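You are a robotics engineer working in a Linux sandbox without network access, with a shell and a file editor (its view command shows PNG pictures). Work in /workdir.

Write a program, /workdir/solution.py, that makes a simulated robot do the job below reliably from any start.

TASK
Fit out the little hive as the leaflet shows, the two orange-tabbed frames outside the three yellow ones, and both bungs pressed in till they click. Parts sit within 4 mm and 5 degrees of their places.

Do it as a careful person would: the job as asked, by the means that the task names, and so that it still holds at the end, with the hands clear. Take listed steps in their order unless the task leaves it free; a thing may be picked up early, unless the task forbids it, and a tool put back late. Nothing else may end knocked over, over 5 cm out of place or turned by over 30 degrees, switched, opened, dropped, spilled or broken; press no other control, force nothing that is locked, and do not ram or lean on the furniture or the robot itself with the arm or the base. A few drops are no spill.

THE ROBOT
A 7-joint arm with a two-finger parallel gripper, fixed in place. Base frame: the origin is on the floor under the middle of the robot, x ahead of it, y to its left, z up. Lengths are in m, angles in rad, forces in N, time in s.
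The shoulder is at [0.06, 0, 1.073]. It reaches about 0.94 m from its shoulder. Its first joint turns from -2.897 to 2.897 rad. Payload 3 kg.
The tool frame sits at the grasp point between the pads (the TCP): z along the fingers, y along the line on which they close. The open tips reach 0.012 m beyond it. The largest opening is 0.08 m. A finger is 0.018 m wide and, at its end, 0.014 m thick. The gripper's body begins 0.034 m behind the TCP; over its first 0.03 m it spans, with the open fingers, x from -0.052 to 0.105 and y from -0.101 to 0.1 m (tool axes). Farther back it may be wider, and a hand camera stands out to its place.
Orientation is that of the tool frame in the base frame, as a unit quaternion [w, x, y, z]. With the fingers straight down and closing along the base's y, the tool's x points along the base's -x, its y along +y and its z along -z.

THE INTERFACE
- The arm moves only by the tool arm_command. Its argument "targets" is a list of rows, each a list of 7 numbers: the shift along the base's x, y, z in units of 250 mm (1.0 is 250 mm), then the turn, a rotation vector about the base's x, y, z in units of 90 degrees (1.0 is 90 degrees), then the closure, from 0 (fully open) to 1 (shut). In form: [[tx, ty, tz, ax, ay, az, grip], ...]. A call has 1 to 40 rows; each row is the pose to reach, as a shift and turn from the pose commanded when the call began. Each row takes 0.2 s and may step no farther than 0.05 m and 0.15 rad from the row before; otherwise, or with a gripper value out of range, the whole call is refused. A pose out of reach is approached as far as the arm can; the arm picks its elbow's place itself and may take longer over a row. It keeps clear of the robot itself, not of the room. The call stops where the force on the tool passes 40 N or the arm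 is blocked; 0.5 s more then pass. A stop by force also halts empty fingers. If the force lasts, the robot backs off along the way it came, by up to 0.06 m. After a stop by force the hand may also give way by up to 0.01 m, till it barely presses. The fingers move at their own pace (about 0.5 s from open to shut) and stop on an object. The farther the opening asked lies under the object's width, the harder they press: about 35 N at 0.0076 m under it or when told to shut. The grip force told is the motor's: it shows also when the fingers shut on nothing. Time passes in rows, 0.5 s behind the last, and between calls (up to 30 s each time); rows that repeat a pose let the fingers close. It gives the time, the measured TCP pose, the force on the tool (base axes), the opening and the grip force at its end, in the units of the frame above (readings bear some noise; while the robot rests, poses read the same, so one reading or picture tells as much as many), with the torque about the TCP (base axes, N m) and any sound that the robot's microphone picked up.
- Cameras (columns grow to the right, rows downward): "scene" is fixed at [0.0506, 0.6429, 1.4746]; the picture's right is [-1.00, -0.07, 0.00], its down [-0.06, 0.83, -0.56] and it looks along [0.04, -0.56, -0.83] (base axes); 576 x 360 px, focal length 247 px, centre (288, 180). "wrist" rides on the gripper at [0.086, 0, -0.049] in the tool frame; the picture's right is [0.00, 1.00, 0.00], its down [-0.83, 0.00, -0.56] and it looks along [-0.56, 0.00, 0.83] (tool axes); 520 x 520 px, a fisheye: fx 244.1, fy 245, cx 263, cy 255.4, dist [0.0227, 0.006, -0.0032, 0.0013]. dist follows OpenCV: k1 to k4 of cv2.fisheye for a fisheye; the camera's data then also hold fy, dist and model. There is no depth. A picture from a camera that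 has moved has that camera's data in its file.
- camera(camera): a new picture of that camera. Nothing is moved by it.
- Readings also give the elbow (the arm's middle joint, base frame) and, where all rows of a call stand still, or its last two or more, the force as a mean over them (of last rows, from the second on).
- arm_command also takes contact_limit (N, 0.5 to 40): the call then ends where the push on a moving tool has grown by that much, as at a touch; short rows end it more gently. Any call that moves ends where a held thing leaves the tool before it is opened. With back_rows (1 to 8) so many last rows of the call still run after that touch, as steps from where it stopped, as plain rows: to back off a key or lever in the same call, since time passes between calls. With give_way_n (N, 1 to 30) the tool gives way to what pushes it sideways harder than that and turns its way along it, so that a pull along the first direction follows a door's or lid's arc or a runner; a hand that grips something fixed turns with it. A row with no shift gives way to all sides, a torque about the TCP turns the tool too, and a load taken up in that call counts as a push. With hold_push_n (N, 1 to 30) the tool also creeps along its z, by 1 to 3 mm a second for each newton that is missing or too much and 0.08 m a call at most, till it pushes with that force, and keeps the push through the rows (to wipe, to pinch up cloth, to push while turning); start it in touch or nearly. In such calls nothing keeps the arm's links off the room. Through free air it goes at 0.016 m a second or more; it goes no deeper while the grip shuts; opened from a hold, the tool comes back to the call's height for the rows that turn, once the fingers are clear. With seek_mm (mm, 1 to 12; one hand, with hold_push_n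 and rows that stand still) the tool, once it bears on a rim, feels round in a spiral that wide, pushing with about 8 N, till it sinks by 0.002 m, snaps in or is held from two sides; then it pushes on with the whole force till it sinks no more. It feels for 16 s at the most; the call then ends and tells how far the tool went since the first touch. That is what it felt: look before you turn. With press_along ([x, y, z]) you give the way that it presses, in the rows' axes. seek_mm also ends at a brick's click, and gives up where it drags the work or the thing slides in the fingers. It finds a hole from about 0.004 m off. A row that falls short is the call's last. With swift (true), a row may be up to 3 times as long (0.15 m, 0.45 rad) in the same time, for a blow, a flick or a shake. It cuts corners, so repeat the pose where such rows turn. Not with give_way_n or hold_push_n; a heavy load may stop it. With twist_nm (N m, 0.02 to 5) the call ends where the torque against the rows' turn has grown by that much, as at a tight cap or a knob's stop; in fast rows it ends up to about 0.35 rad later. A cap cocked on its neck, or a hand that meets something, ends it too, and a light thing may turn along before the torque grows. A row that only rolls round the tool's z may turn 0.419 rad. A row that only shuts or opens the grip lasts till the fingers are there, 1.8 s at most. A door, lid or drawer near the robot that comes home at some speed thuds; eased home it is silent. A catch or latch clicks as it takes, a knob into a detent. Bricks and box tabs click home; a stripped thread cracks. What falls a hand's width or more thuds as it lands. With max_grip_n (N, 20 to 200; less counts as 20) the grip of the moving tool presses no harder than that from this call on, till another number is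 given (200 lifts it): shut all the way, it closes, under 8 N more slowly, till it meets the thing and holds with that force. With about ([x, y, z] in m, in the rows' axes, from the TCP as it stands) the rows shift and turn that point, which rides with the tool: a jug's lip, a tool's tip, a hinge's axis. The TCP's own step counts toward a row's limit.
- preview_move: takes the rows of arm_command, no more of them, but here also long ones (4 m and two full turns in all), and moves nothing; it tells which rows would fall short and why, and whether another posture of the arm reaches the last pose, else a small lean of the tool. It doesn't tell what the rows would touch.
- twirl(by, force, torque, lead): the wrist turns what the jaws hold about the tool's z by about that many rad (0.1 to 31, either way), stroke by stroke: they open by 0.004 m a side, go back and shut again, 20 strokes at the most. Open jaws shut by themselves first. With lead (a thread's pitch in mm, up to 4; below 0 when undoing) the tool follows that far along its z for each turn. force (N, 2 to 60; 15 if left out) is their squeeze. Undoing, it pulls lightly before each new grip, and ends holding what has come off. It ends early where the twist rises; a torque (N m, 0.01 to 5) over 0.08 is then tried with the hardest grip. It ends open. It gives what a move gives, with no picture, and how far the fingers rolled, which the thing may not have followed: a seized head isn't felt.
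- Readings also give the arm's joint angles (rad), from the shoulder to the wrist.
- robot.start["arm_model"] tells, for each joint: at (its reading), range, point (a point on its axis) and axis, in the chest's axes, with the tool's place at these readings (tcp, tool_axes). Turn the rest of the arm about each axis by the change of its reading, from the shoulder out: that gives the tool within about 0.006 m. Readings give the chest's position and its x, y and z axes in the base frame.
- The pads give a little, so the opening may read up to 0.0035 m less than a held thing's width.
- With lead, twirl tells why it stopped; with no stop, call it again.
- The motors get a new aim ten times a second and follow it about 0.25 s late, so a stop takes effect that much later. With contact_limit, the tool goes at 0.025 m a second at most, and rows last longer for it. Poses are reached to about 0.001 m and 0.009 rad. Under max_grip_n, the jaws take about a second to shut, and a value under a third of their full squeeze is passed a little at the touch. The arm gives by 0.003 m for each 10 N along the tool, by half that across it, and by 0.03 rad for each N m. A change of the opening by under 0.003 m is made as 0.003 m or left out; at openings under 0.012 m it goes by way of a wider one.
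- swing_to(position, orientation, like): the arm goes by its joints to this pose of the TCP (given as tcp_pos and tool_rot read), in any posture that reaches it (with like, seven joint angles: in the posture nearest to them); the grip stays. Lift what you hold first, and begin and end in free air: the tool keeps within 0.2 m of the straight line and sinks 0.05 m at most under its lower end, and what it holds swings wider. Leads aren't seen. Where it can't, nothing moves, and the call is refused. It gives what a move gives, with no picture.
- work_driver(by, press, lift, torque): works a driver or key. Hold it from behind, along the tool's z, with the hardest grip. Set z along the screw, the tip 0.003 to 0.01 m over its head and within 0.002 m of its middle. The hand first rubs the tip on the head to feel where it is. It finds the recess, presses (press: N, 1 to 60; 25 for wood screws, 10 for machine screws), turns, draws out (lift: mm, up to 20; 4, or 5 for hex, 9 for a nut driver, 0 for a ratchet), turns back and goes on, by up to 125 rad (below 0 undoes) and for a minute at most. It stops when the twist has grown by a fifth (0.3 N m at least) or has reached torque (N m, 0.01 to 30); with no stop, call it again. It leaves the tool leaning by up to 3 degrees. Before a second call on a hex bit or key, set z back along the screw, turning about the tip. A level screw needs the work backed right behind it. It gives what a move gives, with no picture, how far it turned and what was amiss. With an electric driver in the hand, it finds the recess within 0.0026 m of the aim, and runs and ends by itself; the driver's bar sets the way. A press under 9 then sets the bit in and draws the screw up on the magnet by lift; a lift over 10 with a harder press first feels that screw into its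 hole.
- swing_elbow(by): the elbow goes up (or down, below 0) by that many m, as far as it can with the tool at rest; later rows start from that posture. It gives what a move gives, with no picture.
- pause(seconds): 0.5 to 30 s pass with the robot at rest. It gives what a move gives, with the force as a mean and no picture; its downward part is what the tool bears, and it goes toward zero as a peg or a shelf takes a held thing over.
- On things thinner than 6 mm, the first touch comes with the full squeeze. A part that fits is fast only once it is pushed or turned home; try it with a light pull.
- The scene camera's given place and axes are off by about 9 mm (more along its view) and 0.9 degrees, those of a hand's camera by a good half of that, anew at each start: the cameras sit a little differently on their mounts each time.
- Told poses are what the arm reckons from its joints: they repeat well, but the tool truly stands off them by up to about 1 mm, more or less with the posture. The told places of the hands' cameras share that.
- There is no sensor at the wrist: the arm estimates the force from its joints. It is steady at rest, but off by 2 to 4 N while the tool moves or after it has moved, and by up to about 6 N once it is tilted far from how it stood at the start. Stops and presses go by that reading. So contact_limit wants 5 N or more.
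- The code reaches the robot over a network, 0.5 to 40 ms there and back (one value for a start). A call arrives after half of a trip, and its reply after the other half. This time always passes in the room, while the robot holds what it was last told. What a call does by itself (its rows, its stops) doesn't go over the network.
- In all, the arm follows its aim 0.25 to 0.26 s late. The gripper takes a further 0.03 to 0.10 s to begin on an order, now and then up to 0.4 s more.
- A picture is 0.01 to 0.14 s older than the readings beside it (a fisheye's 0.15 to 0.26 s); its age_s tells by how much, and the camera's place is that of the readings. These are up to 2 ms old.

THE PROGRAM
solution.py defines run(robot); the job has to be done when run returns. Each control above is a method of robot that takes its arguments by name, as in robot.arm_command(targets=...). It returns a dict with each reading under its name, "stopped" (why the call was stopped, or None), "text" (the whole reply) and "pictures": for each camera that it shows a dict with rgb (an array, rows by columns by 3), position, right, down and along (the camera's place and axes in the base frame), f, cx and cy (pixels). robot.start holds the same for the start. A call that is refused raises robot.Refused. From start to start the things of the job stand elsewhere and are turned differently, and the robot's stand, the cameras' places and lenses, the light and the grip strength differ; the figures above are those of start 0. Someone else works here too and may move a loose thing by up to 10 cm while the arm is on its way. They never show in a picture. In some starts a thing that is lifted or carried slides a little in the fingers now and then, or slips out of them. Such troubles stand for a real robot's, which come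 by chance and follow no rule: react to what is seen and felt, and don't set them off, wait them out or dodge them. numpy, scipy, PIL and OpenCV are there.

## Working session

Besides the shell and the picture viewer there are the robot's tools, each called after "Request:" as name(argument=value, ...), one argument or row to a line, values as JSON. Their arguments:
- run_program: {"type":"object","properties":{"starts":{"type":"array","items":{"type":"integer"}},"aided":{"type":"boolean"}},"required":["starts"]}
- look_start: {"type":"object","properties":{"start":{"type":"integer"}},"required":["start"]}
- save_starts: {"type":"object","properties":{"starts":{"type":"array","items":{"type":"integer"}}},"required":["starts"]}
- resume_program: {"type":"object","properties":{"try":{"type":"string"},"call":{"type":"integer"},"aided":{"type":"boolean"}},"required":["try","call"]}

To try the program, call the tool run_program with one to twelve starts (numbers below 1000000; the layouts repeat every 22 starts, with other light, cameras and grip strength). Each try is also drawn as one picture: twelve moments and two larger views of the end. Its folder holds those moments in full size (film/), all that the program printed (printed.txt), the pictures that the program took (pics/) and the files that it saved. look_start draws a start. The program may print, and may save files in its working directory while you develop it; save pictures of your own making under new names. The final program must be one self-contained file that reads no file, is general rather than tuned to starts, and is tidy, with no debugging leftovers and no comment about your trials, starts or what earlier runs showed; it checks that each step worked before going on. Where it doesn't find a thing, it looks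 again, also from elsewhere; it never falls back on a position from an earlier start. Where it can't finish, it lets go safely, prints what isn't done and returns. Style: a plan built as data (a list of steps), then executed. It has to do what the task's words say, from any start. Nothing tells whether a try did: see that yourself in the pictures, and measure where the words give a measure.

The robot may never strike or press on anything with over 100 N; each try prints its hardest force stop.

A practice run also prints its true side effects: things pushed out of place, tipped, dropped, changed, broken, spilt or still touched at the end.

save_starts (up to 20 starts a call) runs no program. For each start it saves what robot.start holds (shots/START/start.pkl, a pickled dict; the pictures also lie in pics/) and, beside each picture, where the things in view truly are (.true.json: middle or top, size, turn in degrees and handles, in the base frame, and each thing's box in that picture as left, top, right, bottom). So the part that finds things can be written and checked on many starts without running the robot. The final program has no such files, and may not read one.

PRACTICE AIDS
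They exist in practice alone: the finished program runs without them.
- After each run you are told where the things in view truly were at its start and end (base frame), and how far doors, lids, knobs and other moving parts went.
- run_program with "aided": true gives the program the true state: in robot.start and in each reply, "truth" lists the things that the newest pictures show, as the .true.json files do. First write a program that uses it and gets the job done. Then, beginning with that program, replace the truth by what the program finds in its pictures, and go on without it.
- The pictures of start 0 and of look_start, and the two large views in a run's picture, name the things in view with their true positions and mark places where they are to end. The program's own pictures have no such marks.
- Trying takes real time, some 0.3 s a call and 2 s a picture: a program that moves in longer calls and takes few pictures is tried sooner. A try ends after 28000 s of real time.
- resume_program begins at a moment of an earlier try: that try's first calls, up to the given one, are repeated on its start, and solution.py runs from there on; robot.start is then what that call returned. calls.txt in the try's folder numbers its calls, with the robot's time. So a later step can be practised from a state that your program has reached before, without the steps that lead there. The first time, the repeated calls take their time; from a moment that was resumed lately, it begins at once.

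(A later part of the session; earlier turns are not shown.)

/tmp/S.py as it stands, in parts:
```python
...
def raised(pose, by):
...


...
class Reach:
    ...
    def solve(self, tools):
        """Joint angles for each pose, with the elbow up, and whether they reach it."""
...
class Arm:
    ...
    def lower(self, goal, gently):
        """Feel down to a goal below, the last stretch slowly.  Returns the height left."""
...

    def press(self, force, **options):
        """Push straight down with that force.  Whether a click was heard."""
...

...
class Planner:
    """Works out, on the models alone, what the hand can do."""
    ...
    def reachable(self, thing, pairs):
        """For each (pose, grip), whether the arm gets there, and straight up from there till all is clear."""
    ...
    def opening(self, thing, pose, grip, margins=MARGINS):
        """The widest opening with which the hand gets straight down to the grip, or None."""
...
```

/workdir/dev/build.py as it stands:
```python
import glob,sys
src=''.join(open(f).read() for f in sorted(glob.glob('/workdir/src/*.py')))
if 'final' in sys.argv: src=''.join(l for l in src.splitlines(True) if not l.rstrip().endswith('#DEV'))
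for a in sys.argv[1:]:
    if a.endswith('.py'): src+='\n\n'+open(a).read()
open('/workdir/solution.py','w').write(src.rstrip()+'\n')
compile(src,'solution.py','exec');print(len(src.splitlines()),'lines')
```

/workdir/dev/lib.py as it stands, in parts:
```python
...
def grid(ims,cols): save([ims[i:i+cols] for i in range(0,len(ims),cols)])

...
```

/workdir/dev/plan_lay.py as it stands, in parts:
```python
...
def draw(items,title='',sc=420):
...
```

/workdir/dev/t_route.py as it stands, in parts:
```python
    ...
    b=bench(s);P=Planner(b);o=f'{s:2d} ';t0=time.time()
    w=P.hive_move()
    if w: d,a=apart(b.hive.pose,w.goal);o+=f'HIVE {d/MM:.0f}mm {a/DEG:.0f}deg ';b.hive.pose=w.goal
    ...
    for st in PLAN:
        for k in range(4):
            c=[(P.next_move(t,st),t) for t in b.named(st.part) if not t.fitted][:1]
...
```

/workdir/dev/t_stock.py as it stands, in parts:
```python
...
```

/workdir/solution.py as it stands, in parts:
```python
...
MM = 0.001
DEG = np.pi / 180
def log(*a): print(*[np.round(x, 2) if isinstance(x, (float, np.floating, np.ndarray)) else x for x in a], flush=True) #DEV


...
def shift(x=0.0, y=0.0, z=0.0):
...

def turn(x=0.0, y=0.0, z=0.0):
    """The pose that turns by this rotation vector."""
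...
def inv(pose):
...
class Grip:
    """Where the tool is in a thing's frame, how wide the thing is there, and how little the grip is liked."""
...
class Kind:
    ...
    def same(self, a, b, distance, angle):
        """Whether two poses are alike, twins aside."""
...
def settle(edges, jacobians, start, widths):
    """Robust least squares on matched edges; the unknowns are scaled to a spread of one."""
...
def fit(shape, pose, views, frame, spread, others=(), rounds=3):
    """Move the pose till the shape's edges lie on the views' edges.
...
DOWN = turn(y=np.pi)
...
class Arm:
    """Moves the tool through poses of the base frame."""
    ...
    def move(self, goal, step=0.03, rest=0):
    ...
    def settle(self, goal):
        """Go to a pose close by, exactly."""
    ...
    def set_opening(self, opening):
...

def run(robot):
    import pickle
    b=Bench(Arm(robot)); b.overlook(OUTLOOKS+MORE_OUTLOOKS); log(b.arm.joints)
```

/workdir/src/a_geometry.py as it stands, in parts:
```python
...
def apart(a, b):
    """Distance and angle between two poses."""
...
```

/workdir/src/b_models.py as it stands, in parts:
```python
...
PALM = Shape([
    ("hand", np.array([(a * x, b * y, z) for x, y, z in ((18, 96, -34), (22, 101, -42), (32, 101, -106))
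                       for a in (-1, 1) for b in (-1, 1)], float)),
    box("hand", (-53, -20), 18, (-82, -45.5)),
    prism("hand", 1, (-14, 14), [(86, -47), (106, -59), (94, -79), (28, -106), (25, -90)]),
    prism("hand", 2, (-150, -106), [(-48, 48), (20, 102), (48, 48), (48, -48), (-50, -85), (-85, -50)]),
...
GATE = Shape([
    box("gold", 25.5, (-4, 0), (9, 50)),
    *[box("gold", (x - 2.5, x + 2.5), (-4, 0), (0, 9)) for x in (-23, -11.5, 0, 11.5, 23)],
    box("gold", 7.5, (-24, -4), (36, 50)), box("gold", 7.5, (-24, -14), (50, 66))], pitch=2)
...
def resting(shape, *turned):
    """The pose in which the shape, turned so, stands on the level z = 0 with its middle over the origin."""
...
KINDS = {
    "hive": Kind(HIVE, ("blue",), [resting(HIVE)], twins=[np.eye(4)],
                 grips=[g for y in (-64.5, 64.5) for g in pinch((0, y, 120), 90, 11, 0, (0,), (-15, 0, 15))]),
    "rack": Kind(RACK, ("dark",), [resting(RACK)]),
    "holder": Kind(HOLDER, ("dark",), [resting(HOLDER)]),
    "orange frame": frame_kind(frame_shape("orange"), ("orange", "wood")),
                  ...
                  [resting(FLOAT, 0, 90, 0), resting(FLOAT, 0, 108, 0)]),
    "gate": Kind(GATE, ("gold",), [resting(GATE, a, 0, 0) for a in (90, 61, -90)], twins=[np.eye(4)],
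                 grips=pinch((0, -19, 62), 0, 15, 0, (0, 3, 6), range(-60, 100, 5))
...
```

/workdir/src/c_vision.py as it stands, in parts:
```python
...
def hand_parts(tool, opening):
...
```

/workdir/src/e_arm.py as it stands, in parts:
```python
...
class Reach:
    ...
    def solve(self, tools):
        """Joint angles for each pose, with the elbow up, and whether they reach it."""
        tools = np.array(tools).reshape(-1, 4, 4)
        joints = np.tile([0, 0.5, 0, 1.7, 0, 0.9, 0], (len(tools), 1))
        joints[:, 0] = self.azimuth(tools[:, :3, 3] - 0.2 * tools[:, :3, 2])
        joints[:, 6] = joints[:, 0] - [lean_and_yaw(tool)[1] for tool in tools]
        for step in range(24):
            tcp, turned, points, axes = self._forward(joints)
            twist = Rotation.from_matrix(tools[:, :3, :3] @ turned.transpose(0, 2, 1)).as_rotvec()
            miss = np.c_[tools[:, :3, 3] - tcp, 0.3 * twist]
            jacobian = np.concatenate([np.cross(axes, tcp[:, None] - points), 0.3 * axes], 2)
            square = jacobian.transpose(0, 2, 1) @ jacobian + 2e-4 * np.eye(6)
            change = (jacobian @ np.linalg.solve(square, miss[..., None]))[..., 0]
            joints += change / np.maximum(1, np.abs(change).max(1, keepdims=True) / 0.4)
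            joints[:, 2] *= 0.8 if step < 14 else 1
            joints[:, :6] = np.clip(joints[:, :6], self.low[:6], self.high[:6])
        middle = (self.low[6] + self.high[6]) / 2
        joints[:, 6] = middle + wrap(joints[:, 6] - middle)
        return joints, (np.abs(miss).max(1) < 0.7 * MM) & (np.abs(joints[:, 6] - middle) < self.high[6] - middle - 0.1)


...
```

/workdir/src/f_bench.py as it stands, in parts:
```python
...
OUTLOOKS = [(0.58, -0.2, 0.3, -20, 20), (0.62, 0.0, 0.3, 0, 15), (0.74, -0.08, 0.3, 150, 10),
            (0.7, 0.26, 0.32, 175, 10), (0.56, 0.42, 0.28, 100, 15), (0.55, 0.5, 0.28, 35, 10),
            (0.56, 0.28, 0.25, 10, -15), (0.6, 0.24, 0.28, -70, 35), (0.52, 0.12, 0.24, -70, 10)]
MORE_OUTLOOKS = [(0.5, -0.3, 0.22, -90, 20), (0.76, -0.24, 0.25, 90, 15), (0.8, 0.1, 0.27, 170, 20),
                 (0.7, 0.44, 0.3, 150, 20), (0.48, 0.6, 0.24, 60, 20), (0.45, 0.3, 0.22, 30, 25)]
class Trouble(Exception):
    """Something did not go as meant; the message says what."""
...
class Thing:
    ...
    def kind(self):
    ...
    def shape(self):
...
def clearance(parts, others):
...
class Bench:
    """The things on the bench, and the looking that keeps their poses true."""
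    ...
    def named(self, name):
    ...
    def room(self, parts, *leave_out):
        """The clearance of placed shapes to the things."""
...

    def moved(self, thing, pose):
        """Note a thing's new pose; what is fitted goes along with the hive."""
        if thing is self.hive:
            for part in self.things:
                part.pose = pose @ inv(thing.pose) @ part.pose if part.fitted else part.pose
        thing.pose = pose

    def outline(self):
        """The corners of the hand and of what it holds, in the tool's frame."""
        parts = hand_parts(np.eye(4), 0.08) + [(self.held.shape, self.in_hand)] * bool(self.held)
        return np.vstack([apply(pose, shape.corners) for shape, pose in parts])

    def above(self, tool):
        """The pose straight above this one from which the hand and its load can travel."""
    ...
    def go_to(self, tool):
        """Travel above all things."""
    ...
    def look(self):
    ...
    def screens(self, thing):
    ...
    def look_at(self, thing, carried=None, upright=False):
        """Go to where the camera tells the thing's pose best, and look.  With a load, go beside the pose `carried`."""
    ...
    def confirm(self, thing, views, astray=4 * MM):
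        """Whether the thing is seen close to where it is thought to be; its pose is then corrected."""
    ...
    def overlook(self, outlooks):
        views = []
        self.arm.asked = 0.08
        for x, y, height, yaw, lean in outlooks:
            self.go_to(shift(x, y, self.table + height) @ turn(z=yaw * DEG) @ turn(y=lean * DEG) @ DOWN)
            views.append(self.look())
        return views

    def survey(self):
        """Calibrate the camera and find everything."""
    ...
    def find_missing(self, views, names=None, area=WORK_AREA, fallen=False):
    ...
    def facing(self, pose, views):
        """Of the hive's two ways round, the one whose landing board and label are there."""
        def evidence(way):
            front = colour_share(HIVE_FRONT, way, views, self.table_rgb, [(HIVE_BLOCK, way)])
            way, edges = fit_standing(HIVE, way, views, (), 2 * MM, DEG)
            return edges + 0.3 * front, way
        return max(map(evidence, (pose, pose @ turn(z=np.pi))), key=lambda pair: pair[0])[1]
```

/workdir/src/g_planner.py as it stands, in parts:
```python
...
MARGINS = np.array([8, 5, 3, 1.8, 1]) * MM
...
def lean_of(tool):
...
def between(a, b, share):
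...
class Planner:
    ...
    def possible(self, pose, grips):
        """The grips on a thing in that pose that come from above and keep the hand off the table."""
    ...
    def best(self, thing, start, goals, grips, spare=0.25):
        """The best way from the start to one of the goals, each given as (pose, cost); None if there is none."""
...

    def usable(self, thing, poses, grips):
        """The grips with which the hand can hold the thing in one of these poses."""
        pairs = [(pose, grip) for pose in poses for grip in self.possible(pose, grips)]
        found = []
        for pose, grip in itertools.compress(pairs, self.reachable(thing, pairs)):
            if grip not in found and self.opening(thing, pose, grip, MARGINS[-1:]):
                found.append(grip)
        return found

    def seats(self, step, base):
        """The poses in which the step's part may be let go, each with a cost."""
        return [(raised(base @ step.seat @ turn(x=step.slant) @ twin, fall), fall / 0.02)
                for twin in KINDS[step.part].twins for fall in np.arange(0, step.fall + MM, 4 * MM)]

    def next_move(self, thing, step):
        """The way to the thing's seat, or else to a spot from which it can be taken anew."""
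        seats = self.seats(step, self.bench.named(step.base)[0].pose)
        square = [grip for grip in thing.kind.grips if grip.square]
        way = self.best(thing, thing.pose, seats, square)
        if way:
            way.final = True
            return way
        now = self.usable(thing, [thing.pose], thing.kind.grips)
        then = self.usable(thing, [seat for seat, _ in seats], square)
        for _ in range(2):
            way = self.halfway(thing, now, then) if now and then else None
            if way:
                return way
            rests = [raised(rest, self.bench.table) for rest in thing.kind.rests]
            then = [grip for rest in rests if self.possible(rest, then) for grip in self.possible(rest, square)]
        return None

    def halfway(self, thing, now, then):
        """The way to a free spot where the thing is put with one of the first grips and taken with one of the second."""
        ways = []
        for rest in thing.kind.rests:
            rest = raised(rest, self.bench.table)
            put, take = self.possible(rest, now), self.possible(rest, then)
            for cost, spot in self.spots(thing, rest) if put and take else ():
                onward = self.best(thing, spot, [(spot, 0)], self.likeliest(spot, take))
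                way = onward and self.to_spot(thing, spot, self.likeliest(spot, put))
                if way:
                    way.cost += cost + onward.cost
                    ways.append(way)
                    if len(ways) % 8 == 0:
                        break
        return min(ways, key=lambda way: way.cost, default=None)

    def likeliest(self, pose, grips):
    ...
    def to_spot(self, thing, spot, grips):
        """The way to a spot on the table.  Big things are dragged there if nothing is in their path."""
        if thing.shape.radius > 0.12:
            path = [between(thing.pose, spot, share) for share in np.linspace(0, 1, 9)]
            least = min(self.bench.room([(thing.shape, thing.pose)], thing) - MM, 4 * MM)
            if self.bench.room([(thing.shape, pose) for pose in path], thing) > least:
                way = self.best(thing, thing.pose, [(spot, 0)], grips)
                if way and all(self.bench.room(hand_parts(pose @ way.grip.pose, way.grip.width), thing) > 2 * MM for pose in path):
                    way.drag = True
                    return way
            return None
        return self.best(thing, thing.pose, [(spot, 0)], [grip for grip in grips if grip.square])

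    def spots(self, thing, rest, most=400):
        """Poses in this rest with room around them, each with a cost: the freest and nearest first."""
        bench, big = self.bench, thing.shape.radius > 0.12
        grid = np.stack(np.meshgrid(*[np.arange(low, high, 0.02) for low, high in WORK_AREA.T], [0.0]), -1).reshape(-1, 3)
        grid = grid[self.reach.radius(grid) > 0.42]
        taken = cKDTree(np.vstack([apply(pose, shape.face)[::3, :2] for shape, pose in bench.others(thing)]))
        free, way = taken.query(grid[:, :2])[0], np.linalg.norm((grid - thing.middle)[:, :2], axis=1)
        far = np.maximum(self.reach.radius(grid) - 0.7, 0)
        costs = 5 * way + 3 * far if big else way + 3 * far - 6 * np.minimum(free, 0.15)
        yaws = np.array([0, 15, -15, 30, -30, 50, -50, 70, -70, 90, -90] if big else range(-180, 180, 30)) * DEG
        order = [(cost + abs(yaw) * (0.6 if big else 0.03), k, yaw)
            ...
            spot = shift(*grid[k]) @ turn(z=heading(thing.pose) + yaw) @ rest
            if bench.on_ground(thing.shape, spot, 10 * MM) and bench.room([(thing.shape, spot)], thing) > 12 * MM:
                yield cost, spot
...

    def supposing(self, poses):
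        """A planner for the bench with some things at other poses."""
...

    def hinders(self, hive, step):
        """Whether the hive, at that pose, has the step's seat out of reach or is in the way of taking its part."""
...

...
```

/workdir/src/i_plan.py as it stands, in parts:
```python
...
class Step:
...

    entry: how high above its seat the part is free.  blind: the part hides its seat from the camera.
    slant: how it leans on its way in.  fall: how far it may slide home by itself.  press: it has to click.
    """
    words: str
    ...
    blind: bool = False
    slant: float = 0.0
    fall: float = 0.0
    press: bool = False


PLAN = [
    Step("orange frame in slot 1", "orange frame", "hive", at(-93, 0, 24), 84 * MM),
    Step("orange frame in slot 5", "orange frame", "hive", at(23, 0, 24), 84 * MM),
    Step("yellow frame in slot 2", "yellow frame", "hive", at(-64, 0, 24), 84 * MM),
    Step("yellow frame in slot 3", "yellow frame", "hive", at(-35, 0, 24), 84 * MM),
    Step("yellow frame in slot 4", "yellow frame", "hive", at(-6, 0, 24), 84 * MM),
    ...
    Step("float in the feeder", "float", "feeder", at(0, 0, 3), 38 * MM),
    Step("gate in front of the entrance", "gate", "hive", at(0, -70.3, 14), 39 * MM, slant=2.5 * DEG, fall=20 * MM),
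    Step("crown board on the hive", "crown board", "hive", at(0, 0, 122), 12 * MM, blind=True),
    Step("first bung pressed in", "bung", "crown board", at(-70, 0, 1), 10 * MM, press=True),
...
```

```bash
cd /workdir && python3 - <<'E'
p='src/g_planner.py';s=open(p).read()
a=s.index('    def hinders(');
s=s[:a]+'''    def hinders(self, hive, step, todo):
        """Whether the hive, at that pose, has the step's seat out of reach or is in the way of taking its part."""
        bench = self.bench
        poses = {thing: hive @ inv(bench.hive.pose) @ thing.pose for thing in bench.whole(bench.hive)}
        for earlier in todo[:todo.index(step) + 1]:
            thing = next((thing for thing in bench.named(earlier.part) if thing not in poses), None)
            base = next((poses[base] for base in bench.named(earlier.base) if base in poses), None)
            if thing is None or base is None:
                return False
            if earlier is not step:
                poses[thing] = base @ earlier.seat
        planner, grips = self.supposing(poses), thing.kind.grips
        if not planner.usable(thing, [seat for seat, _ in self.seats(step, base)], [g for g in grips if g.square], 1):
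            return True
        without = self.supposing({key: raised(pose, -1) for key, pose in poses.items()})
        return not planner.usable(thing, [thing.pose], grips, 1) and bool(without.usable(thing, [thing.pose], grips, 1))

    def hive_move(self, urgent, todo):
        """If the hive hinders an urgent step, the least move that cures it: best for all steps still to do."""
        hive = self.bench.hive
        hindered = [step for step in urgent if self.hinders(hive.pose, step, todo)]
        if not hindered:
            return None
        ways = []
        for _, spot in self.spots(hive, raised(hive.kind.rests[0], self.bench.table), 1500):
            way = self.to_spot(hive, spot, hive.kind.grips)
            if way and not any(self.hinders(spot, step, todo) for step in dict.fromkeys(hindered + urgent)):
                ways.append((sum(self.hinders(spot, step, todo) for step in todo), way))
                if ways[-1][0] == 0 or len(ways) == 12:
                    break
        return min(ways, key=lambda pair: pair[0], default=(0, None))[1]


'''
s=s.replace('''    def usable(self, thing, poses, grips):
        """The grips with which the hand can hold the thing in one of these poses."""''','''    def usable(self, thing, poses, grips, most=None):
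        """The grips with which the hand can hold the thing in one of these poses."""''')
s=s.replace('''                found.append(grip)
        return found''','''                found.append(grip)
                if len(found) == most:
                    break
        return found''')
s=s.replace("np.arange(0, step.fall + MM, 4 * MM)","np.arange(step.fall, -MM, -2.5 * MM)")
s=s.replace('''            then = [grip for rest in rests if self.possible(rest, then) for grip in self.possible(rest, square)]''','''            then = [grip for rest in rests if self.possible(rest, then) for grip in self.possible(rest, square)
                    if grip not in now]''')
s=s.replace('''                onward = self.best(thing, spot, [(spot, 0)], self.likeliest(spot, take))
''','''                free = [grip for grip in self.likeliest(spot, take) if self.bench.room([(PALM, spot @ grip.pose)], thing) > 8 * MM]
                onward = free and self.best(thing, spot, [(spot, 0)], free)
''')
s=s.replace("def spots(self, thing, rest, most=400):","def spots(self, thing, rest, most=2500):")
s=s.replace('''            if self.bench.room([(thing.shape, pose) for pose in path], thing) > least:''','''            if self.bench.room([(thing.shape, pose) for pose in path], *whole) > least:''')
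s=s.replace('''            least = min(self.bench.room([(thing.shape, thing.pose)], thing) - MM, 4 * MM)''','''            whole = self.bench.whole(thing)
            least = min(self.bench.room([(thing.shape, thing.pose)], *whole) - MM, 4 * MM)''')
s=s.replace('''                way = self.best(thing, thing.pose, [(spot, 0)], grips)
                if way and all(self.bench.room(hand_parts(pose @ way.grip.pose, way.grip.width), thing) > 2 * MM for pose in path):''','''                planner = self.supposing({part: raised(part.pose, -1) for part in whole if part is not thing})
                way = planner.best(thing, thing.pose, [(spot, 0)], grips)
                if way and all(self.bench.room([(PALM, pose @ way.grip.pose)], *whole) > 2 * MM for pose in path):''')
s=s.replace('''for shape, pose in bench.others(thing)]))
        free''','''for shape, pose in others]))
        free''')
s=s.replace('''        bench, big = self.bench, thing.shape.radius > 0.12
''','''        bench, big = self.bench, thing.shape.radius > 0.12
        others = bench.others(*bench.whole(thing))
''')
s=s.replace("bench.room([(thing.shape, spot)], thing) > 12 * MM","clearance([(thing.shape, spot)], others) > 10 * MM")
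s=s.replace("for _, spot in self.spots(hive, raised(hive.kind.rests[0], self.bench.table), 1500):","for _, spot in self.spots(hive, raised(hive.kind.rests[0], self.bench.table)):")
open(p,'w').write(s)
p='src/f_bench.py';s=open(p).read()
a=s.index('    def moved(');b=s.index('    def outline(')
s=s[:a]+'''    def whole(self, thing):
        """The thing and all that goes along with it."""
        return [thing] + [part for part in self.things if part.fitted and thing is self.hive]

    def moved(self, thing, pose):
        change = pose @ inv(thing.pose)
        for part in self.whole(thing):
            part.pose = change @ part.pose

'''+s[b:]
open(p,'w').write(s)
p='dev/t_route.py';s=open(p).read()
a=s.index("    w=P.hive_move()");b=s.index("        for k in range(4)")
s=s[:a]+'''    for n,st in enumerate(PLAN):
        t1=time.time();todo=PLAN[n:]
        w=P.hive_move(todo if st.part=='crown board' else todo[:1],todo) if n<10 else None
        if w: d,a=apart(b.hive.pose,w.goal);o+=f'HIVE@{n} {d/MM:.0f}mm {a/DEG:.0f}deg ({time.time()-t1:.0f}s) ';b.moved(b.hive,w.goal)
'''+s[b:]
open(p,'w').write(s)
E
(timeout 550 python3 dev/t_route.py '[0,1,2,3,4,5,6,7,8,9,10]' draw > /tmp/a.txt 2>&1 &  timeout 550 python3 dev/t_route.py '[11,12,13,14,15,16,17,18,19,20,21]' > /tmp/b.txt 2>&1; wait); cat /tmp/a.txt /tmp/b.txt
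```

```text
 0 gr15>15 HIVE@6 10mm 0deg (3s) fe15>15 fl15>15 **gate STUCK** bu15>15 bu15>15 RO[18>18 120] ro0>0  12s
 1 GA[45>16 127] ga56>2 fall17 HIVE@9 64mm 70deg (64s) bu15>15 bu15>15 ro20>20  71s
 2 fe15>15 fl15>15 GA[15>14 34] ga56>2 fall17 bu15>15 RO[31>31 79] ro10>10  9s
 3 GA[0>0 60] GA[15>14 68] ga56>2 fall17 ro20>20  11s
 4 fl15>15 GA[15>14 22] ga56>3 fall17 bu15>15 RO[18>18 69] ro0>0  9s
 5 FL[15>15 204] fl0>0 GA[1>1 43] ga56>2 fall17 RO[31>31 121] ro10>10  13s
 6 GA[15>14 239] ga56>2 fall17 ro20>20  9s
 7 ga27>7 fall0 RO[20>20 45] ro10>10  6s
 8 or15>15 FL[30>30 287] fl0>0 GA[15>14 99] ga56>2 fall17 RO[20>20 78] ro0>0  15s
 9 GA[15>14 60] ga56>2 fall17 bu15>15 RO[30>30 153] ro0>0  9s
10 fl15>15 GA[15>14 167] ga56>2 fall17 RO[13>13 79] ro0>0  8s
11 or15>15 gr15>15 HIVE@6 32mm 30deg (15s) fe15>15 fl15>15 **gate STUCK** cr15>15 bu15>15 bu15>15 RO[33>33 117] ro10>10  24s
12 fe15>15 HIVE@8 39mm 0deg (6s) ga56>2 fall17 bu15>15 RO[18>18 85] ro10>10  12s
13 GA[0>29 251] ga56>2 fall17 cr15>15  18s
14 or15>15 ye15>15 GA[15>14 63] ga56>2 fall17 bu15>15 RO[25>25 131] ro0>0  10s
15 GA[15>14 53] ga56>3 fall17 bu15>15 bu15>15 RO[10>10 62] ro0>0  9s
16 GA[15>14 412] ga56>2 fall17 RO[18>18 87] ro0>0  9s
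17 GA[1>1 169] ga56>2 fall17 RO[31>31 117] ro0>0  9s
18 GA[15>14 46] ga56>2 fall17 RO[29>29 96] ro10>10  9s
19 GA[15>15 65] GA[30>1 69] ga56>2 fall17 RO[20>20 40] ro10>10  15s
20 GA[15>14 115] ga56>2 fall17 cr15>15 bu15>15 bu15>15 RO[25>25 80] ro20>20  10s
21 GA[30>26 317] ga56>3 fall17 ro20>20  8s
```

```bash
cd /workdir && cat > /tmp/t.py <<'E'
import sys;sys.path.insert(0,'/workdir/dev')
from t_plan import *
from plan_lay import draw
ims=[]
for s in (0,11):
    b=bench(s);P=Planner(b)
    for n,st in enumerate(PLAN[:8]):
        w=P.hive_move(PLAN[n:n+1],PLAN[n:])
        if w: b.moved(b.hive,w.goal)
        th=[t for t in b.named(st.part) if not t.fitted][0];th.pose=b.named(st.base)[0].pose@st.seat;th.fitted=True
    th=b.named('gate')[0];seats=P.seats(PLAN[8],b.hive.pose)
    d=lambda G:[(round(g.width*1000),*(g.pose[:3,3]*1000).round().astype(int).tolist(),round(np.degrees(np.arctan2(g.pose[1,2],-g.pose[2,2]))),int(np.sign(g.pose[0,1]))) for g in G]
    print(s,'now',d(P.usable(th,[th.pose],th.kind.grips))[:8]);print('then',d(P.usable(th,[x for x,_ in seats],th.kind.grips))[:30])
    ims.append(draw(b.others(),str(s),700))
grid(ims,2)
E
python3 /tmp/t.py
```

```text
0 now [(15, 0, -11, 62, -90, -1), (51, 0, -2, 40, -135, -1), (51, 0, 1, 37, -135, -1), (51, 0, -2, 40, -120, -1), (51, 0, 1, 38, -120, -1), (51, 0, -2, 40, -105, -1), (51, 0, 2, 39, -105, -1), (51, 0, -2, 40, -90, -1)]
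then [(15, 0, -19, 65, -5, -1), (15, 0, -18, 68, -5, -1), (15, 0, -19, 62, 0, 1), (15, 0, -19, 65, 0, 1), (15, 0, -19, 68, 0, 1), (15, 0, -19, 62, 0, -1), (15, 0, -19, 65, 0, -1), (15, 0, -19, 68, 0, -1), (15, 0, -19, 62, 5, 1), (15, 0, -19, 65, 5, 1), (15, 0, -20, 68, 5, 1), (15, 0, -19, 62, 5, -1), (15, 0, -19, 65, 5, -1), (15, 0, -20, 68, 5, -1), (15, 0, -19, 62, 10, 1), (15, 0, -20, 65, 10, 1), (15, 0, -20, 68, 10, 1), (15, 0, -19, 62, 10, -1), (15, 0, -20, 65, 10, -1), (15, 0, -20, 68, 10, -1), (15, 0, -19, 62, 15, 1), (15, 0, -20, 65, 15, 1), (15, 0, -21, 68, 15, 1), (15, 0, -19, 62, 15, -1), (15, 0, -20, 65, 15, -1), (15, 0, -21, 68, 15, -1), (15, 0, -19, 62, 20, 1), (15, 0, -20, 65, 20, 1), (15, 0, -21, 68, 20, 1), (15, 0, -19, 62, 20, -1)]
11 now [(15, 0, -11, 62, -90, 1), (15, 0, -11, 62, -90, -1), (51, 0, -2, 40, -105, 1), (51, 0, 2, 39, -105, 1), (51, 0, -2, 40, -105, -1), (51, 0, 2, 39, -105, -1), (51, 0, -2, 40, -90, 1), (51, 0, 2, 40, -90, 1)]
then [(15, 0, -19, 65, -5, -1), (15, 0, -18, 68, -5, -1), (15, 0, -19, 62, 0, -1), (15, 0, -19, 65, 0, -1), (15, 0, -19, 68, 0, -1), (15, 0, -19, 62, 5, -1), (15, 0, -19, 65, 5, -1), (15, 0, -20, 68, 5, -1), (15, 0, -19, 62, 10, -1), (15, 0, -20, 65, 10, -1), (15, 0, -20, 68, 10, -1), (15, 0, -19, 62, 15, -1), (15, 0, -20, 65, 15, -1), (15, 0, -21, 68, 15, -1), (15, 0, -19, 62, 20, 1), (15, 0, -20, 65, 20, 1), (15, 0, -21, 68, 20, 1), (15, 0, -19, 62, 20, -1), (15, 0, -20, 65, 20, -1), (15, 0, -21, 68, 20, -1), (15, 0, -19, 62, 25, 1), (15, 0, -20, 65, 25, 1), (15, 0, -22, 67, 25, 1), (15, 0, -19, 62, 25, -1), (15, 0, -20, 65, 25, -1), (15, 0, -22, 67, 25, -1), (15, 0, -19, 62, 30, 1), (15, 0, -20, 65, 30, 1), (15, 0, -22, 67, 30, 1), (15, 0, -19, 62, 30, -1)]
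```

View /workdir/dev/m.png

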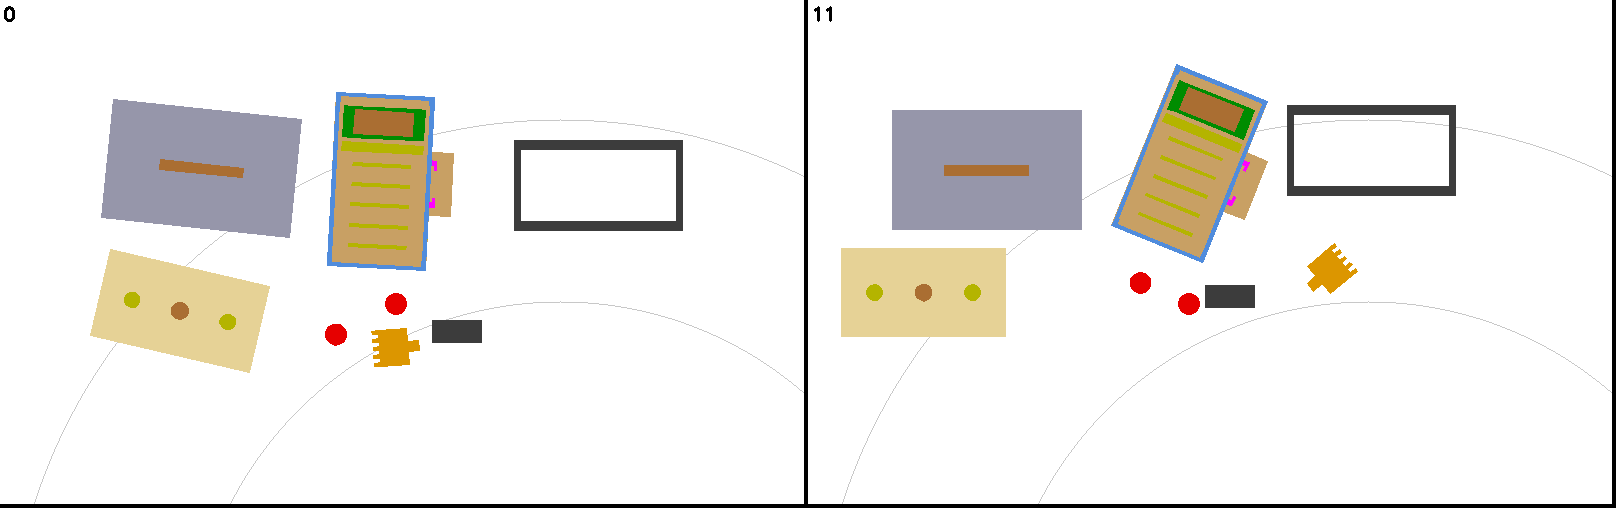

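```bash
cd /workdir && cat >> /tmp/t.py <<'E'
    
E
python3 - <<'E'
s=open('/tmp/t.py').read()
s=s.replace("    print(s,'now'","""    rest=raised(th.kind.rests[1],.74);now=P.usable(th,[th.pose],th.kind.grips);then=P.usable(th,[x for x,_ in seats],th.kind.grips)
    put,take=P.possible(rest,now),P.possible(rest,then);print(d(put)[:4],d(take))
    import collections;C=collections.Counter()
    for c,spot in P.spots(th,rest):
        g=take[0];k='palm' if b.room([(PALM,spot@g.pose)],th)<.008 else 'ik' if not P.reach.solve([spot@g.pose])[1][0] else 'ik2' if not P.reachable(th,[(spot,g)])[0] else 'open' if not P.opening(th,spot,g) else 'put' if not P.to_spot(th,spot,P.likeliest(spot,put)) else 'ok'
        C[k]+=1
    print(C);continue
    print(s,'now'""").replace('grid(ims,2)','')
open('/tmp/t.py','w').write(s)
E
python3 /tmp/t.py
```

```text
[(15, 0, -11, 62, -90, -1), (51, 0, 1, 38, -120, -1), (51, 0, -2, 40, -105, -1), (51, 0, 2, 39, -105, -1)] []Traceback (most recent call last):
  File "/tmp/t.py", line 17, in <module>
    g=take[0];k='palm' if b.room([(PALM,spot@g.pose)],th)<.008 else 'ik' if not P.reach.solve([spot@g.pose])[1][0] else 'ik2' if not P.reachable(th,[(spot,g)])[0] else 'open' if not P.opening(th,spot,g) else 'put' if not P.to_spot(th,spot,P.likeliest(spot,put)) else 'ok'
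      ~~~~^^^
IndexError: list index out of range
```

```bash
cd /workdir && python3 - <<'E'
p='src/b_models.py';s=open(p).read()
s=s.replace('''[resting(GATE, a, 0, 0) for a in (90, 61, -90)], twins=[np.eye(4)],''','''[resting(GATE, a, 0, 0) for a in (90, 61)], fallen=[resting(GATE, -90, 0, 0)],
                 twins=[np.eye(4)],''')
open(p,'w').write(s)
p='src/g_planner.py';s=open(p).read()
s=s.replace('''        if not planner.usable(thing, [seat for seat, _ in self.seats(step, base)], [g for g in grips if g.square], 1):
            return True
''','''        sources = [thing.pose] + [raised(rest, bench.table) for rest in thing.kind.rests]
        brought = [grip for pose in sources for grip in self.possible(pose, grips) if grip.square]
        if not planner.usable(thing, [seat for seat, _ in self.seats(step, base)], list(dict.fromkeys(brought)), 1):
            return True
''')
open(p,'w').write(s)
p='src/e_arm.py';s=open(p).read()
s=s.replace("< self.high[6] - middle - 0.1)","< self.high[6] - middle)")
open(p,'w').write(s)
E
cat > /tmp/t.py <<'E'
import sys;sys.path.insert(0,'/workdir/dev')
from t_plan import *
for s in (0,2,3,11,13):
    b=bench(s);P=Planner(b);g=P.possible(raised(KINDS['gate'].rests[1],.74),[g for g in KINDS['gate'].grips if abs(np.degrees(np.arctan2(g.pose[1,2],-g.pose[2,2]))+5)<1 and g.width<.02])[0]
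    print(s,P.reach.solve([P.seats(PLAN[8],b.hive.pose)[0][0]@g.pose])[0].round(2),P.reach.low[6],P.reach.high[6])
E
python3 /tmp/t.py; (timeout 550 python3 dev/t_route.py '[0]' > /tmp/a.txt 2>&1 &  timeout 550 python3 dev/t_route.py '[11]' > /tmp/b.txt 2>&1; wait); cat /tmp/a.txt /tmp/b.txt
```

```text
0 [[ 0.26  0.8  -0.01  1.47 -0.05  0.88  1.91]] -3.52774 1.95694
2 [[ 0.11  0.94 -0.01  1.21 -0.04  0.96  1.17]] -3.52774 1.95694
3 [[ 0.07  0.75 -0.01  1.56 -0.05  0.82  1.53]] -3.52774 1.95694
11 [[ 0.2   1.03 -0.01  1.05 -0.04  1.06  1.65]] -3.52774 1.95694
13 [[ 0.11  0.57 -0.01  1.89 -0.06  0.68  1.59]] -3.52774 1.95694
 0 gr15>15 HIVE@6 10mm 0deg (2s) fe15>15 fl15>15 GA[15>14 256] ga56>2 fall17 bu15>15 bu15>15 RO[18>18 120] ro0>0  12s
11 or15>15 gr15>15 HIVE@6 48mm 15deg (18s) fe15>15 fl15>15 GA[15>14 53] ga56>2 fall17 HIVE@9 4mm 15deg (5s) cr15>15 bu15>15 bu45>45 RO[33>33 117] ro0>0  31s
```

```bash
cd /workdir && python3 - <<'E'
p='src/g_planner.py';s=open(p).read()
s=s.replace('''    def next_move(self, thing, step):''','''    def upright(self, step, grips):
        """The grips with which the step's part can be put in without the hand leaning too far."""
        return [grip for grip in grips if grip.square and lean_of(step.seat @ grip.pose) < step.lean]

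    def next_move(self, thing, step):''')
s=s.replace('''        way = self.best(thing, thing.pose, seats, square)
''','''        way = self.best(thing, thing.pose, seats, self.upright(step, square))
''')
s=s.replace("then = self.usable(thing, [seat for seat, _ in seats], square)","then = self.usable(thing, [seat for seat, _ in seats], self.upright(step, square))")
s=s.replace("for grip in self.possible(pose, grips) if grip.square]","for grip in self.possible(pose, self.upright(step, grips))]")
open(p,'w').write(s)
p='src/i_plan.py';s=open(p).read()
s=s.replace('''    slant: how it leans on its way in.  fall: how far it may slide home by itself.  press: it has to click.
''','''    lean: how far the hand may lean.  slant: how the part leans on its way in.
    fall: how far it may slide home by itself.  press: it has to click.
''')
s=s.replace('''    slant: float = 0.0
''','''    lean: float = 21 * DEG
    slant: float = 0.0
''')
s=s.replace('''39 * MM, slant=2.5 * DEG, fall=20 * MM),''','''39 * MM,
         lean=56 * DEG, slant=2.5 * DEG, fall=20 * MM),''')
s+='''

def run(robot):
    job = Job(robot)
    todo = list(PLAN)
    try:
        job.bench.survey()
        while todo:
            job.do(todo)
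            todo.pop(0)
    except (Trouble, robot.Refused) as trouble:
        print(f"Stopped: {trouble}.  Not done: {'; '.join(step.words for step in todo)}.")
    job.stand_clear()
    if not todo:
        print("The hive is fitted out.")
'''
open(p,'w').write(s)
p='src/f_bench.py';s=open(p).read()
s+='''    def find_again(self, thing):
        """Look for a thing that is not where it was: close by first, then all over the bench."""
        spot, name = thing.middle, thing.name
        whole, before = self.whole(thing), thing.pose
        self.things = [other for other in self.things if other not in whole]
        places = [self.above(shift(*spot) @ turn(z=yaw) @ shift(x=0.02, z=0.2) @ DOWN) for yaw in np.arange(6) * np.pi / 3]
        joints, reached = self.arm.reach.solve(places)
        views, count = [], len(self.things)
        for k in sorted(np.flatnonzero(reached), key=lambda k: joints[k, 6])[::2] if not self.held else ():
            self.go_to(places[k])
            views.append(self.look())
        if views:
            self.find_missing(views, [name], np.array([spot[:2] - 0.2, spot[:2] + 0.2]), fallen=True)
        for outlooks in (OUTLOOKS, MORE_OUTLOOKS):
            if len(self.things) == count:
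                views += self.overlook(outlooks)
                self.find_missing(views, [name], fallen=True)
        found = self.things[count:]
        self.things[count:] = whole
        if not found:
            raise Trouble(f"the {name} is not to be seen")
        self.moved(thing, found[0].pose)
        log("   found again", name, off(before, thing.pose)) #DEV


'''
s=s.replace("        return max(map(evidence, (pose, pose @ turn(z=np.pi))), key=lambda pair: pair[0])[1]\n\n\n","        return max(map(evidence, (pose, pose @ turn(z=np.pi))), key=lambda pair: pair[0])[1]\n\n")
s=s.replace("        self.arm.asked = 0.08\n        for x, y","        for x, y")
s=s.replace("            self.go_to(shift(x, y, self.table + height) @ turn(z=yaw * DEG) @ turn(y=lean * DEG) @ DOWN)","            self.go_to(self.above(shift(x, y, self.table + height) @ turn(z=yaw * DEG) @ turn(y=lean * DEG) @ DOWN))")
open(p,'w').write(s)
E
cat > src/h_job.py <<'E'
# ---------------------------------------------------------------- doing a step

ATTEMPTS = 9
# Shifts in the seat's frame (mm) that are tried in turn while a part meets something on its way in.
NUDGES = [(0, 0), (0, 0), (0, 1.2), (0, -1.2), (1.2, 0), (-1.2, 0), (1.5, 1.5), (-1.5, -1.5), (1.5, -1.5), (-1.5, 1.5)]


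class Job:
    """Takes, carries and fits the parts, and checks each of these."""

    def __init__(self, robot):
        self.arm = Arm(robot)
        self.bench = Bench(self.arm)
        self.planner = Planner(self.bench)
        self.way = self.origin = None

    def do(self, todo):
        """Carry out the first of the steps still to do."""
        step = todo[0]
        log("==", step.words, self.arm.reply["time_s"]) #DEV
        for _ in range(ATTEMPTS):
            thing, way = self.choose(todo)
            log("  way", thing.name, way.final, way.drag, lean_of(thing.pose @ way.grip.pose) / DEG, way.opening / MM, way.goal[:3, 3] / MM) #DEV
            try:
                self.take(thing, way)
                if way.final:
                    self.put_in(thing, way, step)
                    self.check(thing, step)
                    return
                if way.drag:
                    self.drag(thing, way.goal)
                else:
                    self.put_down(thing, way.goal)
                self.locate(thing)
            except Trouble as trouble:
                print(f"{step.words}: {trouble}")
                log("  TROUBLE", trouble) #DEV
                self.let_go()
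                self.locate(thing)
        raise Trouble(f"no success in {ATTEMPTS} attempts")

    def choose(self, todo):
        """The next thing to move, and how.  The hive can only be moved until it is covered."""
        step, bench = todo[0], self.bench
        if not any(crown.fitted for crown in bench.named("crown board")):
            way = self.planner.hive_move(todo if step.part == "crown board" else [step], todo)
            if way:
                return bench.hive, way
        loose = [thing for thing in bench.named(step.part) if not thing.fitted]
        ways = [(thing, way) for thing in loose for way in [self.planner.next_move(thing, step)] if way]
        if not ways:
            raise Trouble(f"there is no way to bring the {step.part} to its place" if loose else f"no {step.part} was found")
        return min(ways, key=lambda pair: (not pair[1].final, pair[1].cost))

    def locate(self, thing):
        if not self.bench.confirm(thing, [self.bench.look_at(thing)]):
            self.bench.find_again(thing)

    def take(self, thing, way):
        arm, bench, grip = self.arm, self.bench, way.grip
        arm.asked, planned = way.opening, thing.pose
        bench.go_to(bench.above(raised(thing.pose @ grip.pose, 50 * MM)))
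        if not bench.confirm(thing, [bench.look()]) or apart(planned, thing.pose)[0] > 8 * MM:
            raise Trouble(f"the {thing.name} is not where it was")
        tool = thing.pose @ grip.pose
        arm.settle(raised(tool, arm.tool[2, 3] - tool[2, 3]))
        if arm.lower(tool, 25 * MM) > 3 * MM:
            raise Trouble(f"the hand met something on its way to the {thing.name}")
        arm.set_opening(0.0)
        log("   grip", arm.opening / MM, arm.reply["grip_force"], off(tool, arm.tool)) #DEV
        if not -4.5 * MM < arm.opening - grip.width < 3 * MM:
            arm.set_opening(way.opening)
            raise Trouble(f"the fingers missed the {thing.name}")
        bench.held, bench.in_hand = thing, inv(grip.pose)
        self.way, self.origin = way, thing.pose

    def carry_over(self, goal):
        """Bring the held thing straight above the goal, and look at it there."""
        self.bench.go_to(self.bench.above(raised(goal @ inv(self.bench.in_hand), 20 * MM)))
        self.must_hold()
        return self.bench.look()

    def must_hold(self):
        if self.arm.opening < self.way.grip.width - 5.5 * MM:
            raise Trouble(f"the {self.bench.held.name} slipped out of the fingers")

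    def sink(self, goal, gently, beyond):
        """Lower the held thing to the goal, and a little beyond if it isn't borne there.  Returns the height left."""
        arm, tool = self.arm, goal @ inv(self.bench.in_hand)
        arm.settle(raised(tool, arm.tool[2, 3] - tool[2, 3]))
        left = arm.lower(raised(tool, -beyond), gently + beyond) - beyond
        self.must_hold()
        return left

    def release(self):
        """Open as far as there is room, and rise."""
        arm, bench, thing = self.arm, self.bench, self.bench.held
        grip = Grip(inv(bench.in_hand), self.way.grip.width, 0)
        bench.moved(thing, arm.tool @ bench.in_hand)
        bench.held = None
        arm.set_opening(self.planner.opening(thing, thing.pose, grip, MARGINS[1:]) or grip.width + 2.5 * MM)
        arm.move(raised(arm.tool, 25 * MM), 0.01)
        self.rise()

    def rise(self):
        self.arm.move(self.bench.above(self.arm.tool), rest=2)

    def put_down(self, thing, goal):
        self.carry_over(goal)
        left = self.sink(goal, 15 * MM, 1.0 * MM)
        log("   put down", left / MM) #DEV
        if left > 6 * MM:
            raise Trouble(f"something is in the way of the {thing.name}")
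        self.release()
        self.bench.moved(thing, goal)

    def drag(self, thing, goal):
        arm, start = self.arm, self.arm.tool
        tool = goal @ inv(thing.pose) @ start
        distance, angle = apart(start, tool)
        count = int(max(distance / (4.5 * MM), angle / (1.5 * DEG))) + 1
        path = [between(thing.pose, goal, share) @ inv(thing.pose) @ start for share in np.arange(1, count + 1) / count]
        arm.run(path + [tool] * 2, contact_limit=22.0)
        log("   dragged", off(tool, arm.tool), arm.reply["force"], arm.opening / MM) #DEV
        self.bench.in_hand = inv(start) @ thing.pose
        self.release()

    def put_in(self, thing, way, step):
        bench = self.bench
        base = bench.named(step.base)[0]
        seat = inv(base.pose) @ way.goal
        fall = (seat - step.seat)[2, 3]
        if step.blind:
            self.sight(base, bench.look_at(base, bench.above(way.goal @ inv(bench.in_hand))))
        for nudge in NUDGES:
            view = self.carry_over(base.pose @ seat)
            if not step.blind and not self.sight(base, view):
                continue
            goal = base.pose @ at(*nudge, 0) @ seat
            if bench.room(hand_parts(goal @ inv(bench.in_hand), way.grip.width - 2 * MM), thing) < -2.5 * MM:
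                raise Trouble(f"the {thing.name} has shifted too far in the fingers")
            left = self.sink(goal, step.entry - fall + 4 * MM, 0.0 if fall > MM else 2 * MM)
            log("   left", nudge, left / MM, self.arm.reply["force"]) #DEV
            if step.press and left < 9 * MM:
                self.arm.press(25.0)
                left = (self.arm.tool @ bench.in_hand - goal)[2, 3]
                log("   pressed", left / MM) #DEV
            if left < 3 * MM:
                return self.release()
        raise Trouble(f"the {thing.name} does not go in")

    def sight(self, base, view):
        """Correct the pose of what takes the part.  False if it had to be looked for."""
        if self.bench.confirm(base, [view], 3 * MM):
            return True
        self.bench.find_again(self.bench.hive)
        return False

    def check(self, thing, step):
        """See that the part sits in its place."""
        bench = self.bench
        base = bench.named(step.base)[0]
        twin = min(thing.kind.twins, key=lambda twin: apart(base.pose @ step.seat @ twin, thing.pose)[1])
        thing.pose = base.pose @ step.seat @ twin
        view = bench.look_at(thing, upright=True) if step.fall else bench.look()
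        if not step.blind:
            bench.confirm(base, [view], 2 * MM)
        seat = base.pose @ step.seat @ twin
        spread = np.array([1.5 * DEG, 1.5 * DEG, 1.5 * DEG * (not thing.kind.round), 1.5 * MM, 1.5 * MM, 3 * MM])
        thing.pose, share = fit(thing.shape, seat, [view], seat @ shift(*thing.shape.middle), spread, bench.screens(thing))
        log("   check", share, off(seat, thing.pose)) #DEV
        if share < 0.35 or not thing.kind.same(thing.pose, seat, 3.5 * MM, 4.5 * DEG):
            raise Trouble(f"the {thing.name} does not sit in its place")
        thing.pose = seat @ inv(twin) if thing.kind.round else seat
        thing.fitted = True

    def let_go(self):
        """Put back what the hand still holds, and rise."""
        arm, bench = self.arm, self.bench
        if bench.held and arm.opening > self.way.grip.width - 5.5 * MM:
            try:
                if not self.way.drag:
                    self.carry_over(self.origin)
                    self.sink(self.origin, 0.1, 1.0 * MM)
            except Trouble as trouble:
                print(trouble)
            self.release()
        elif bench.held:
            bench.held.pose = arm.tool @ bench.in_hand
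            bench.held = None
        self.rise()

    def stand_clear(self):
        self.let_go()
        self.arm.asked = 0.08
        self.arm.move(raised(self.arm.tool, 50 * MM))


E
python3 dev/build.py; python3 -m pyflakes solution.py 2>&1 | head
```

```text
1608 lines
python3.13: No module named pyflakes
```

Request:
run_program(
  starts=[4],
)

```text
start 4: the program crashed; ended at 0 s after 0 calls; force stops 0; side effects: none; picture: runs/013_start4/film.png
truly, at the start (base frame, m): hive box middle [0.686, 0.118, 0.805], turned 177.0 degrees; full comb frame middle [0.705, -0.124, 0.797], turned -90.0 degrees; wax sheet frame middle [0.705, -0.01, 0.797], turned -90.0 degrees; wax sheet frame middle [0.705, -0.086, 0.797], turned -90.0 degrees; wax sheet frame middle [0.705, -0.2, 0.797], turned -90.0 degrees; full comb frame middle [0.705, -0.162, 0.797], turned -90.0 degrees; queen excluder grid middle [0.705, -0.048, 0.794], turned -90.0 degrees; green feeder middle [0.553, -0.052, 0.766], turned 117.0 degrees; cork float middle [0.549, -0.153, 0.763], turned 121.0 degrees; entrance gate middle [0.502, 0.275, 0.752], turned 12.0 degrees; crown board middle [0.512, 0.481, 0.754], turned -94.0 degrees; hive roof middle [0.713, 0.544, 0.777], turned -76.0 degrees; red bung middle [0.656, 0.273, 0.751], turned 111.0 degrees; red bung middle [0.595, 0.285, 0.751], turned 163.0 degrees
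truly, at the end (base frame, m): hive box middle [0.686, 0.118, 0.805], turned 177.0 degrees; full comb frame middle [0.705, -0.124, 0.797], turned -90.0 degrees; wax sheet frame middle [0.705, -0.01, 0.797], turned -90.0 degrees; wax sheet frame middle [0.705, -0.086, 0.797], turned -90.0 degrees; wax sheet frame middle [0.705, -0.2, 0.797], turned -90.0 degrees; full comb frame middle [0.705, -0.162, 0.797], turned -90.0 degrees; queen excluder grid middle [0.705, -0.048, 0.794], turned -90.0 degrees; green feeder middle [0.553, -0.052, 0.766], turned 117.0 degrees; cork float middle [0.549, -0.153, 0.763], turned 121.0 degrees; entrance gate middle [0.502, 0.275, 0.752], turned 12.0 degrees; crown board middle [0.512, 0.481, 0.754], turned -94.0 degrees; hive roof middle [0.713, 0.544, 0.777], turned -76.0 degrees; red bung middle [0.656, 0.273, 0.751], turned 111.0 degrees; red bung middle [0.595, 0.285, 0.751], turned 163.0 degrees
Traceback (most recent call last):
  File "solution.py", line 1600, in run
    job.bench.survey()
    ~~~~~~~~~~~~~~~~^^
  File "solution.py", line 1035, in survey
    views = self.overlook(OUTLOOKS)
  File "solution.py", line 1029, in overlook
    self.go_to(self.above(shift(x, y, self.table + height) @ turn(z=yaw * DEG) @ turn(y=lean * DEG) @ DOWN))
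               ~~~~~~~~~~^^^^^^^^^^^^^^^^^^^^^^^^^^^^^^^^^^^^^^^^^^^^^^^^^^^^^^^^^^^^^^^^^^^^^^^^^^^^^^^^^^
  File "solution.py", line 965, in above
    return raised(tool, max(0, self.level() - apply(tool, self.outline())[:, 2].min()))
                                                          ~~~~~~~~~~~~^^
  File "solution.py", line 960, in outline
    parts = hand_parts(np.eye(4), 0.08) + [(self.held.shape, self.in_hand)] * bool(self.held)
                                            ^^^^^^^^^^^^^^^
AttributeError: 'NoneType' object has no attribute 'shape'
```

```bash
cd /workdir && python3 - <<'E'
p='src/f_bench.py';s=open(p).read()
s=s.replace("[(self.held.shape, self.in_hand)] * bool(self.held)","([(self.held.shape, self.in_hand)] if self.held else [])")
open(p,'w').write(s)
E
python3 dev/build.py
```

```text
1608 lines
```

Request:
run_program(
  starts=[4],
)

```text
start 4: the program ran to its end; ended at 626 s after 270 calls; force stops 0; side effects: none; picture: runs/014_start4/film.png
truly, at the start (base frame, m): hive box middle [0.686, 0.118, 0.805], turned 177.0 degrees; full comb frame middle [0.705, -0.124, 0.797], turned -90.0 degrees; wax sheet frame middle [0.705, -0.01, 0.797], turned -90.0 degrees; wax sheet frame middle [0.705, -0.086, 0.797], turned -90.0 degrees; wax sheet frame middle [0.705, -0.2, 0.797], turned -90.0 degrees; full comb frame middle [0.705, -0.162, 0.797], turned -90.0 degrees; queen excluder grid middle [0.705, -0.048, 0.794], turned -90.0 degrees; green feeder middle [0.553, -0.052, 0.766], turned 117.0 degrees; cork float middle [0.549, -0.153, 0.763], turned 121.0 degrees; entrance gate middle [0.502, 0.275, 0.752], turned 12.0 degrees; crown board middle [0.512, 0.481, 0.754], turned -94.0 degrees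; hive roof middle [0.713, 0.544, 0.777], turned -76.0 degrees; red bung middle [0.656, 0.273, 0.751], turned 111.0 degrees; red bung middle [0.595, 0.285, 0.751], turned 163.0 degrees
truly, at the end (base frame, m): hive box middle [0.684, 0.117, 0.805], turned 177.0 degrees; full comb frame middle [0.66, 0.103, 0.813], turned 177.0 degrees; wax sheet frame middle [0.69, 0.101, 0.813], turned 177.0 degrees; wax sheet frame middle [0.748, 0.099, 0.813], turned -3.0 degrees; wax sheet frame middle [0.719, 0.099, 0.813], turned 177.0 degrees; full comb frame middle [0.777, 0.098, 0.813], turned -3.0 degrees; queen excluder grid middle [0.636, 0.104, 0.81], turned 176.0 degrees; green feeder middle [0.601, 0.106, 0.834], turned 177.0 degrees; cork float middle [0.603, 0.106, 0.835], turned -3.0 degrees; entrance gate middle [0.687, 0.185, 0.787], turned 177.0 degrees; crown board middle [0.512, 0.481, 0.754], turned -94.0 degrees; hive roof middle [0.713, 0.544, 0.777], turned -76.0 degrees; red bung middle [0.656, 0.273, 0.751], turned 111.0 degrees; red bung middle [0.595, 0.285, 0.751], turned 163.0 degrees; hive leaflet middle [0.978, 0.372, 0.873], turned -97.0 degrees
gate in front of the entrance: the gate does not sit in its place
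gate in front of the entrance: the gate is not where it was
gate in front of the entrance: the gate is not where it was
gate in front of the entrance: the gate is not where it was
gate in front of the entrance: the gate is not where it was
gate in front of the entrance: the gate is not where it was
gate in front of the entrance: the gate is not where it was
gate in front of the entrance: the gate is not where it was
Stopped: no success in 9 attempts.  Not done: gate in front of the entrance; crown board on the hive; first bung pressed in; second bung pressed in; roof on top.
```

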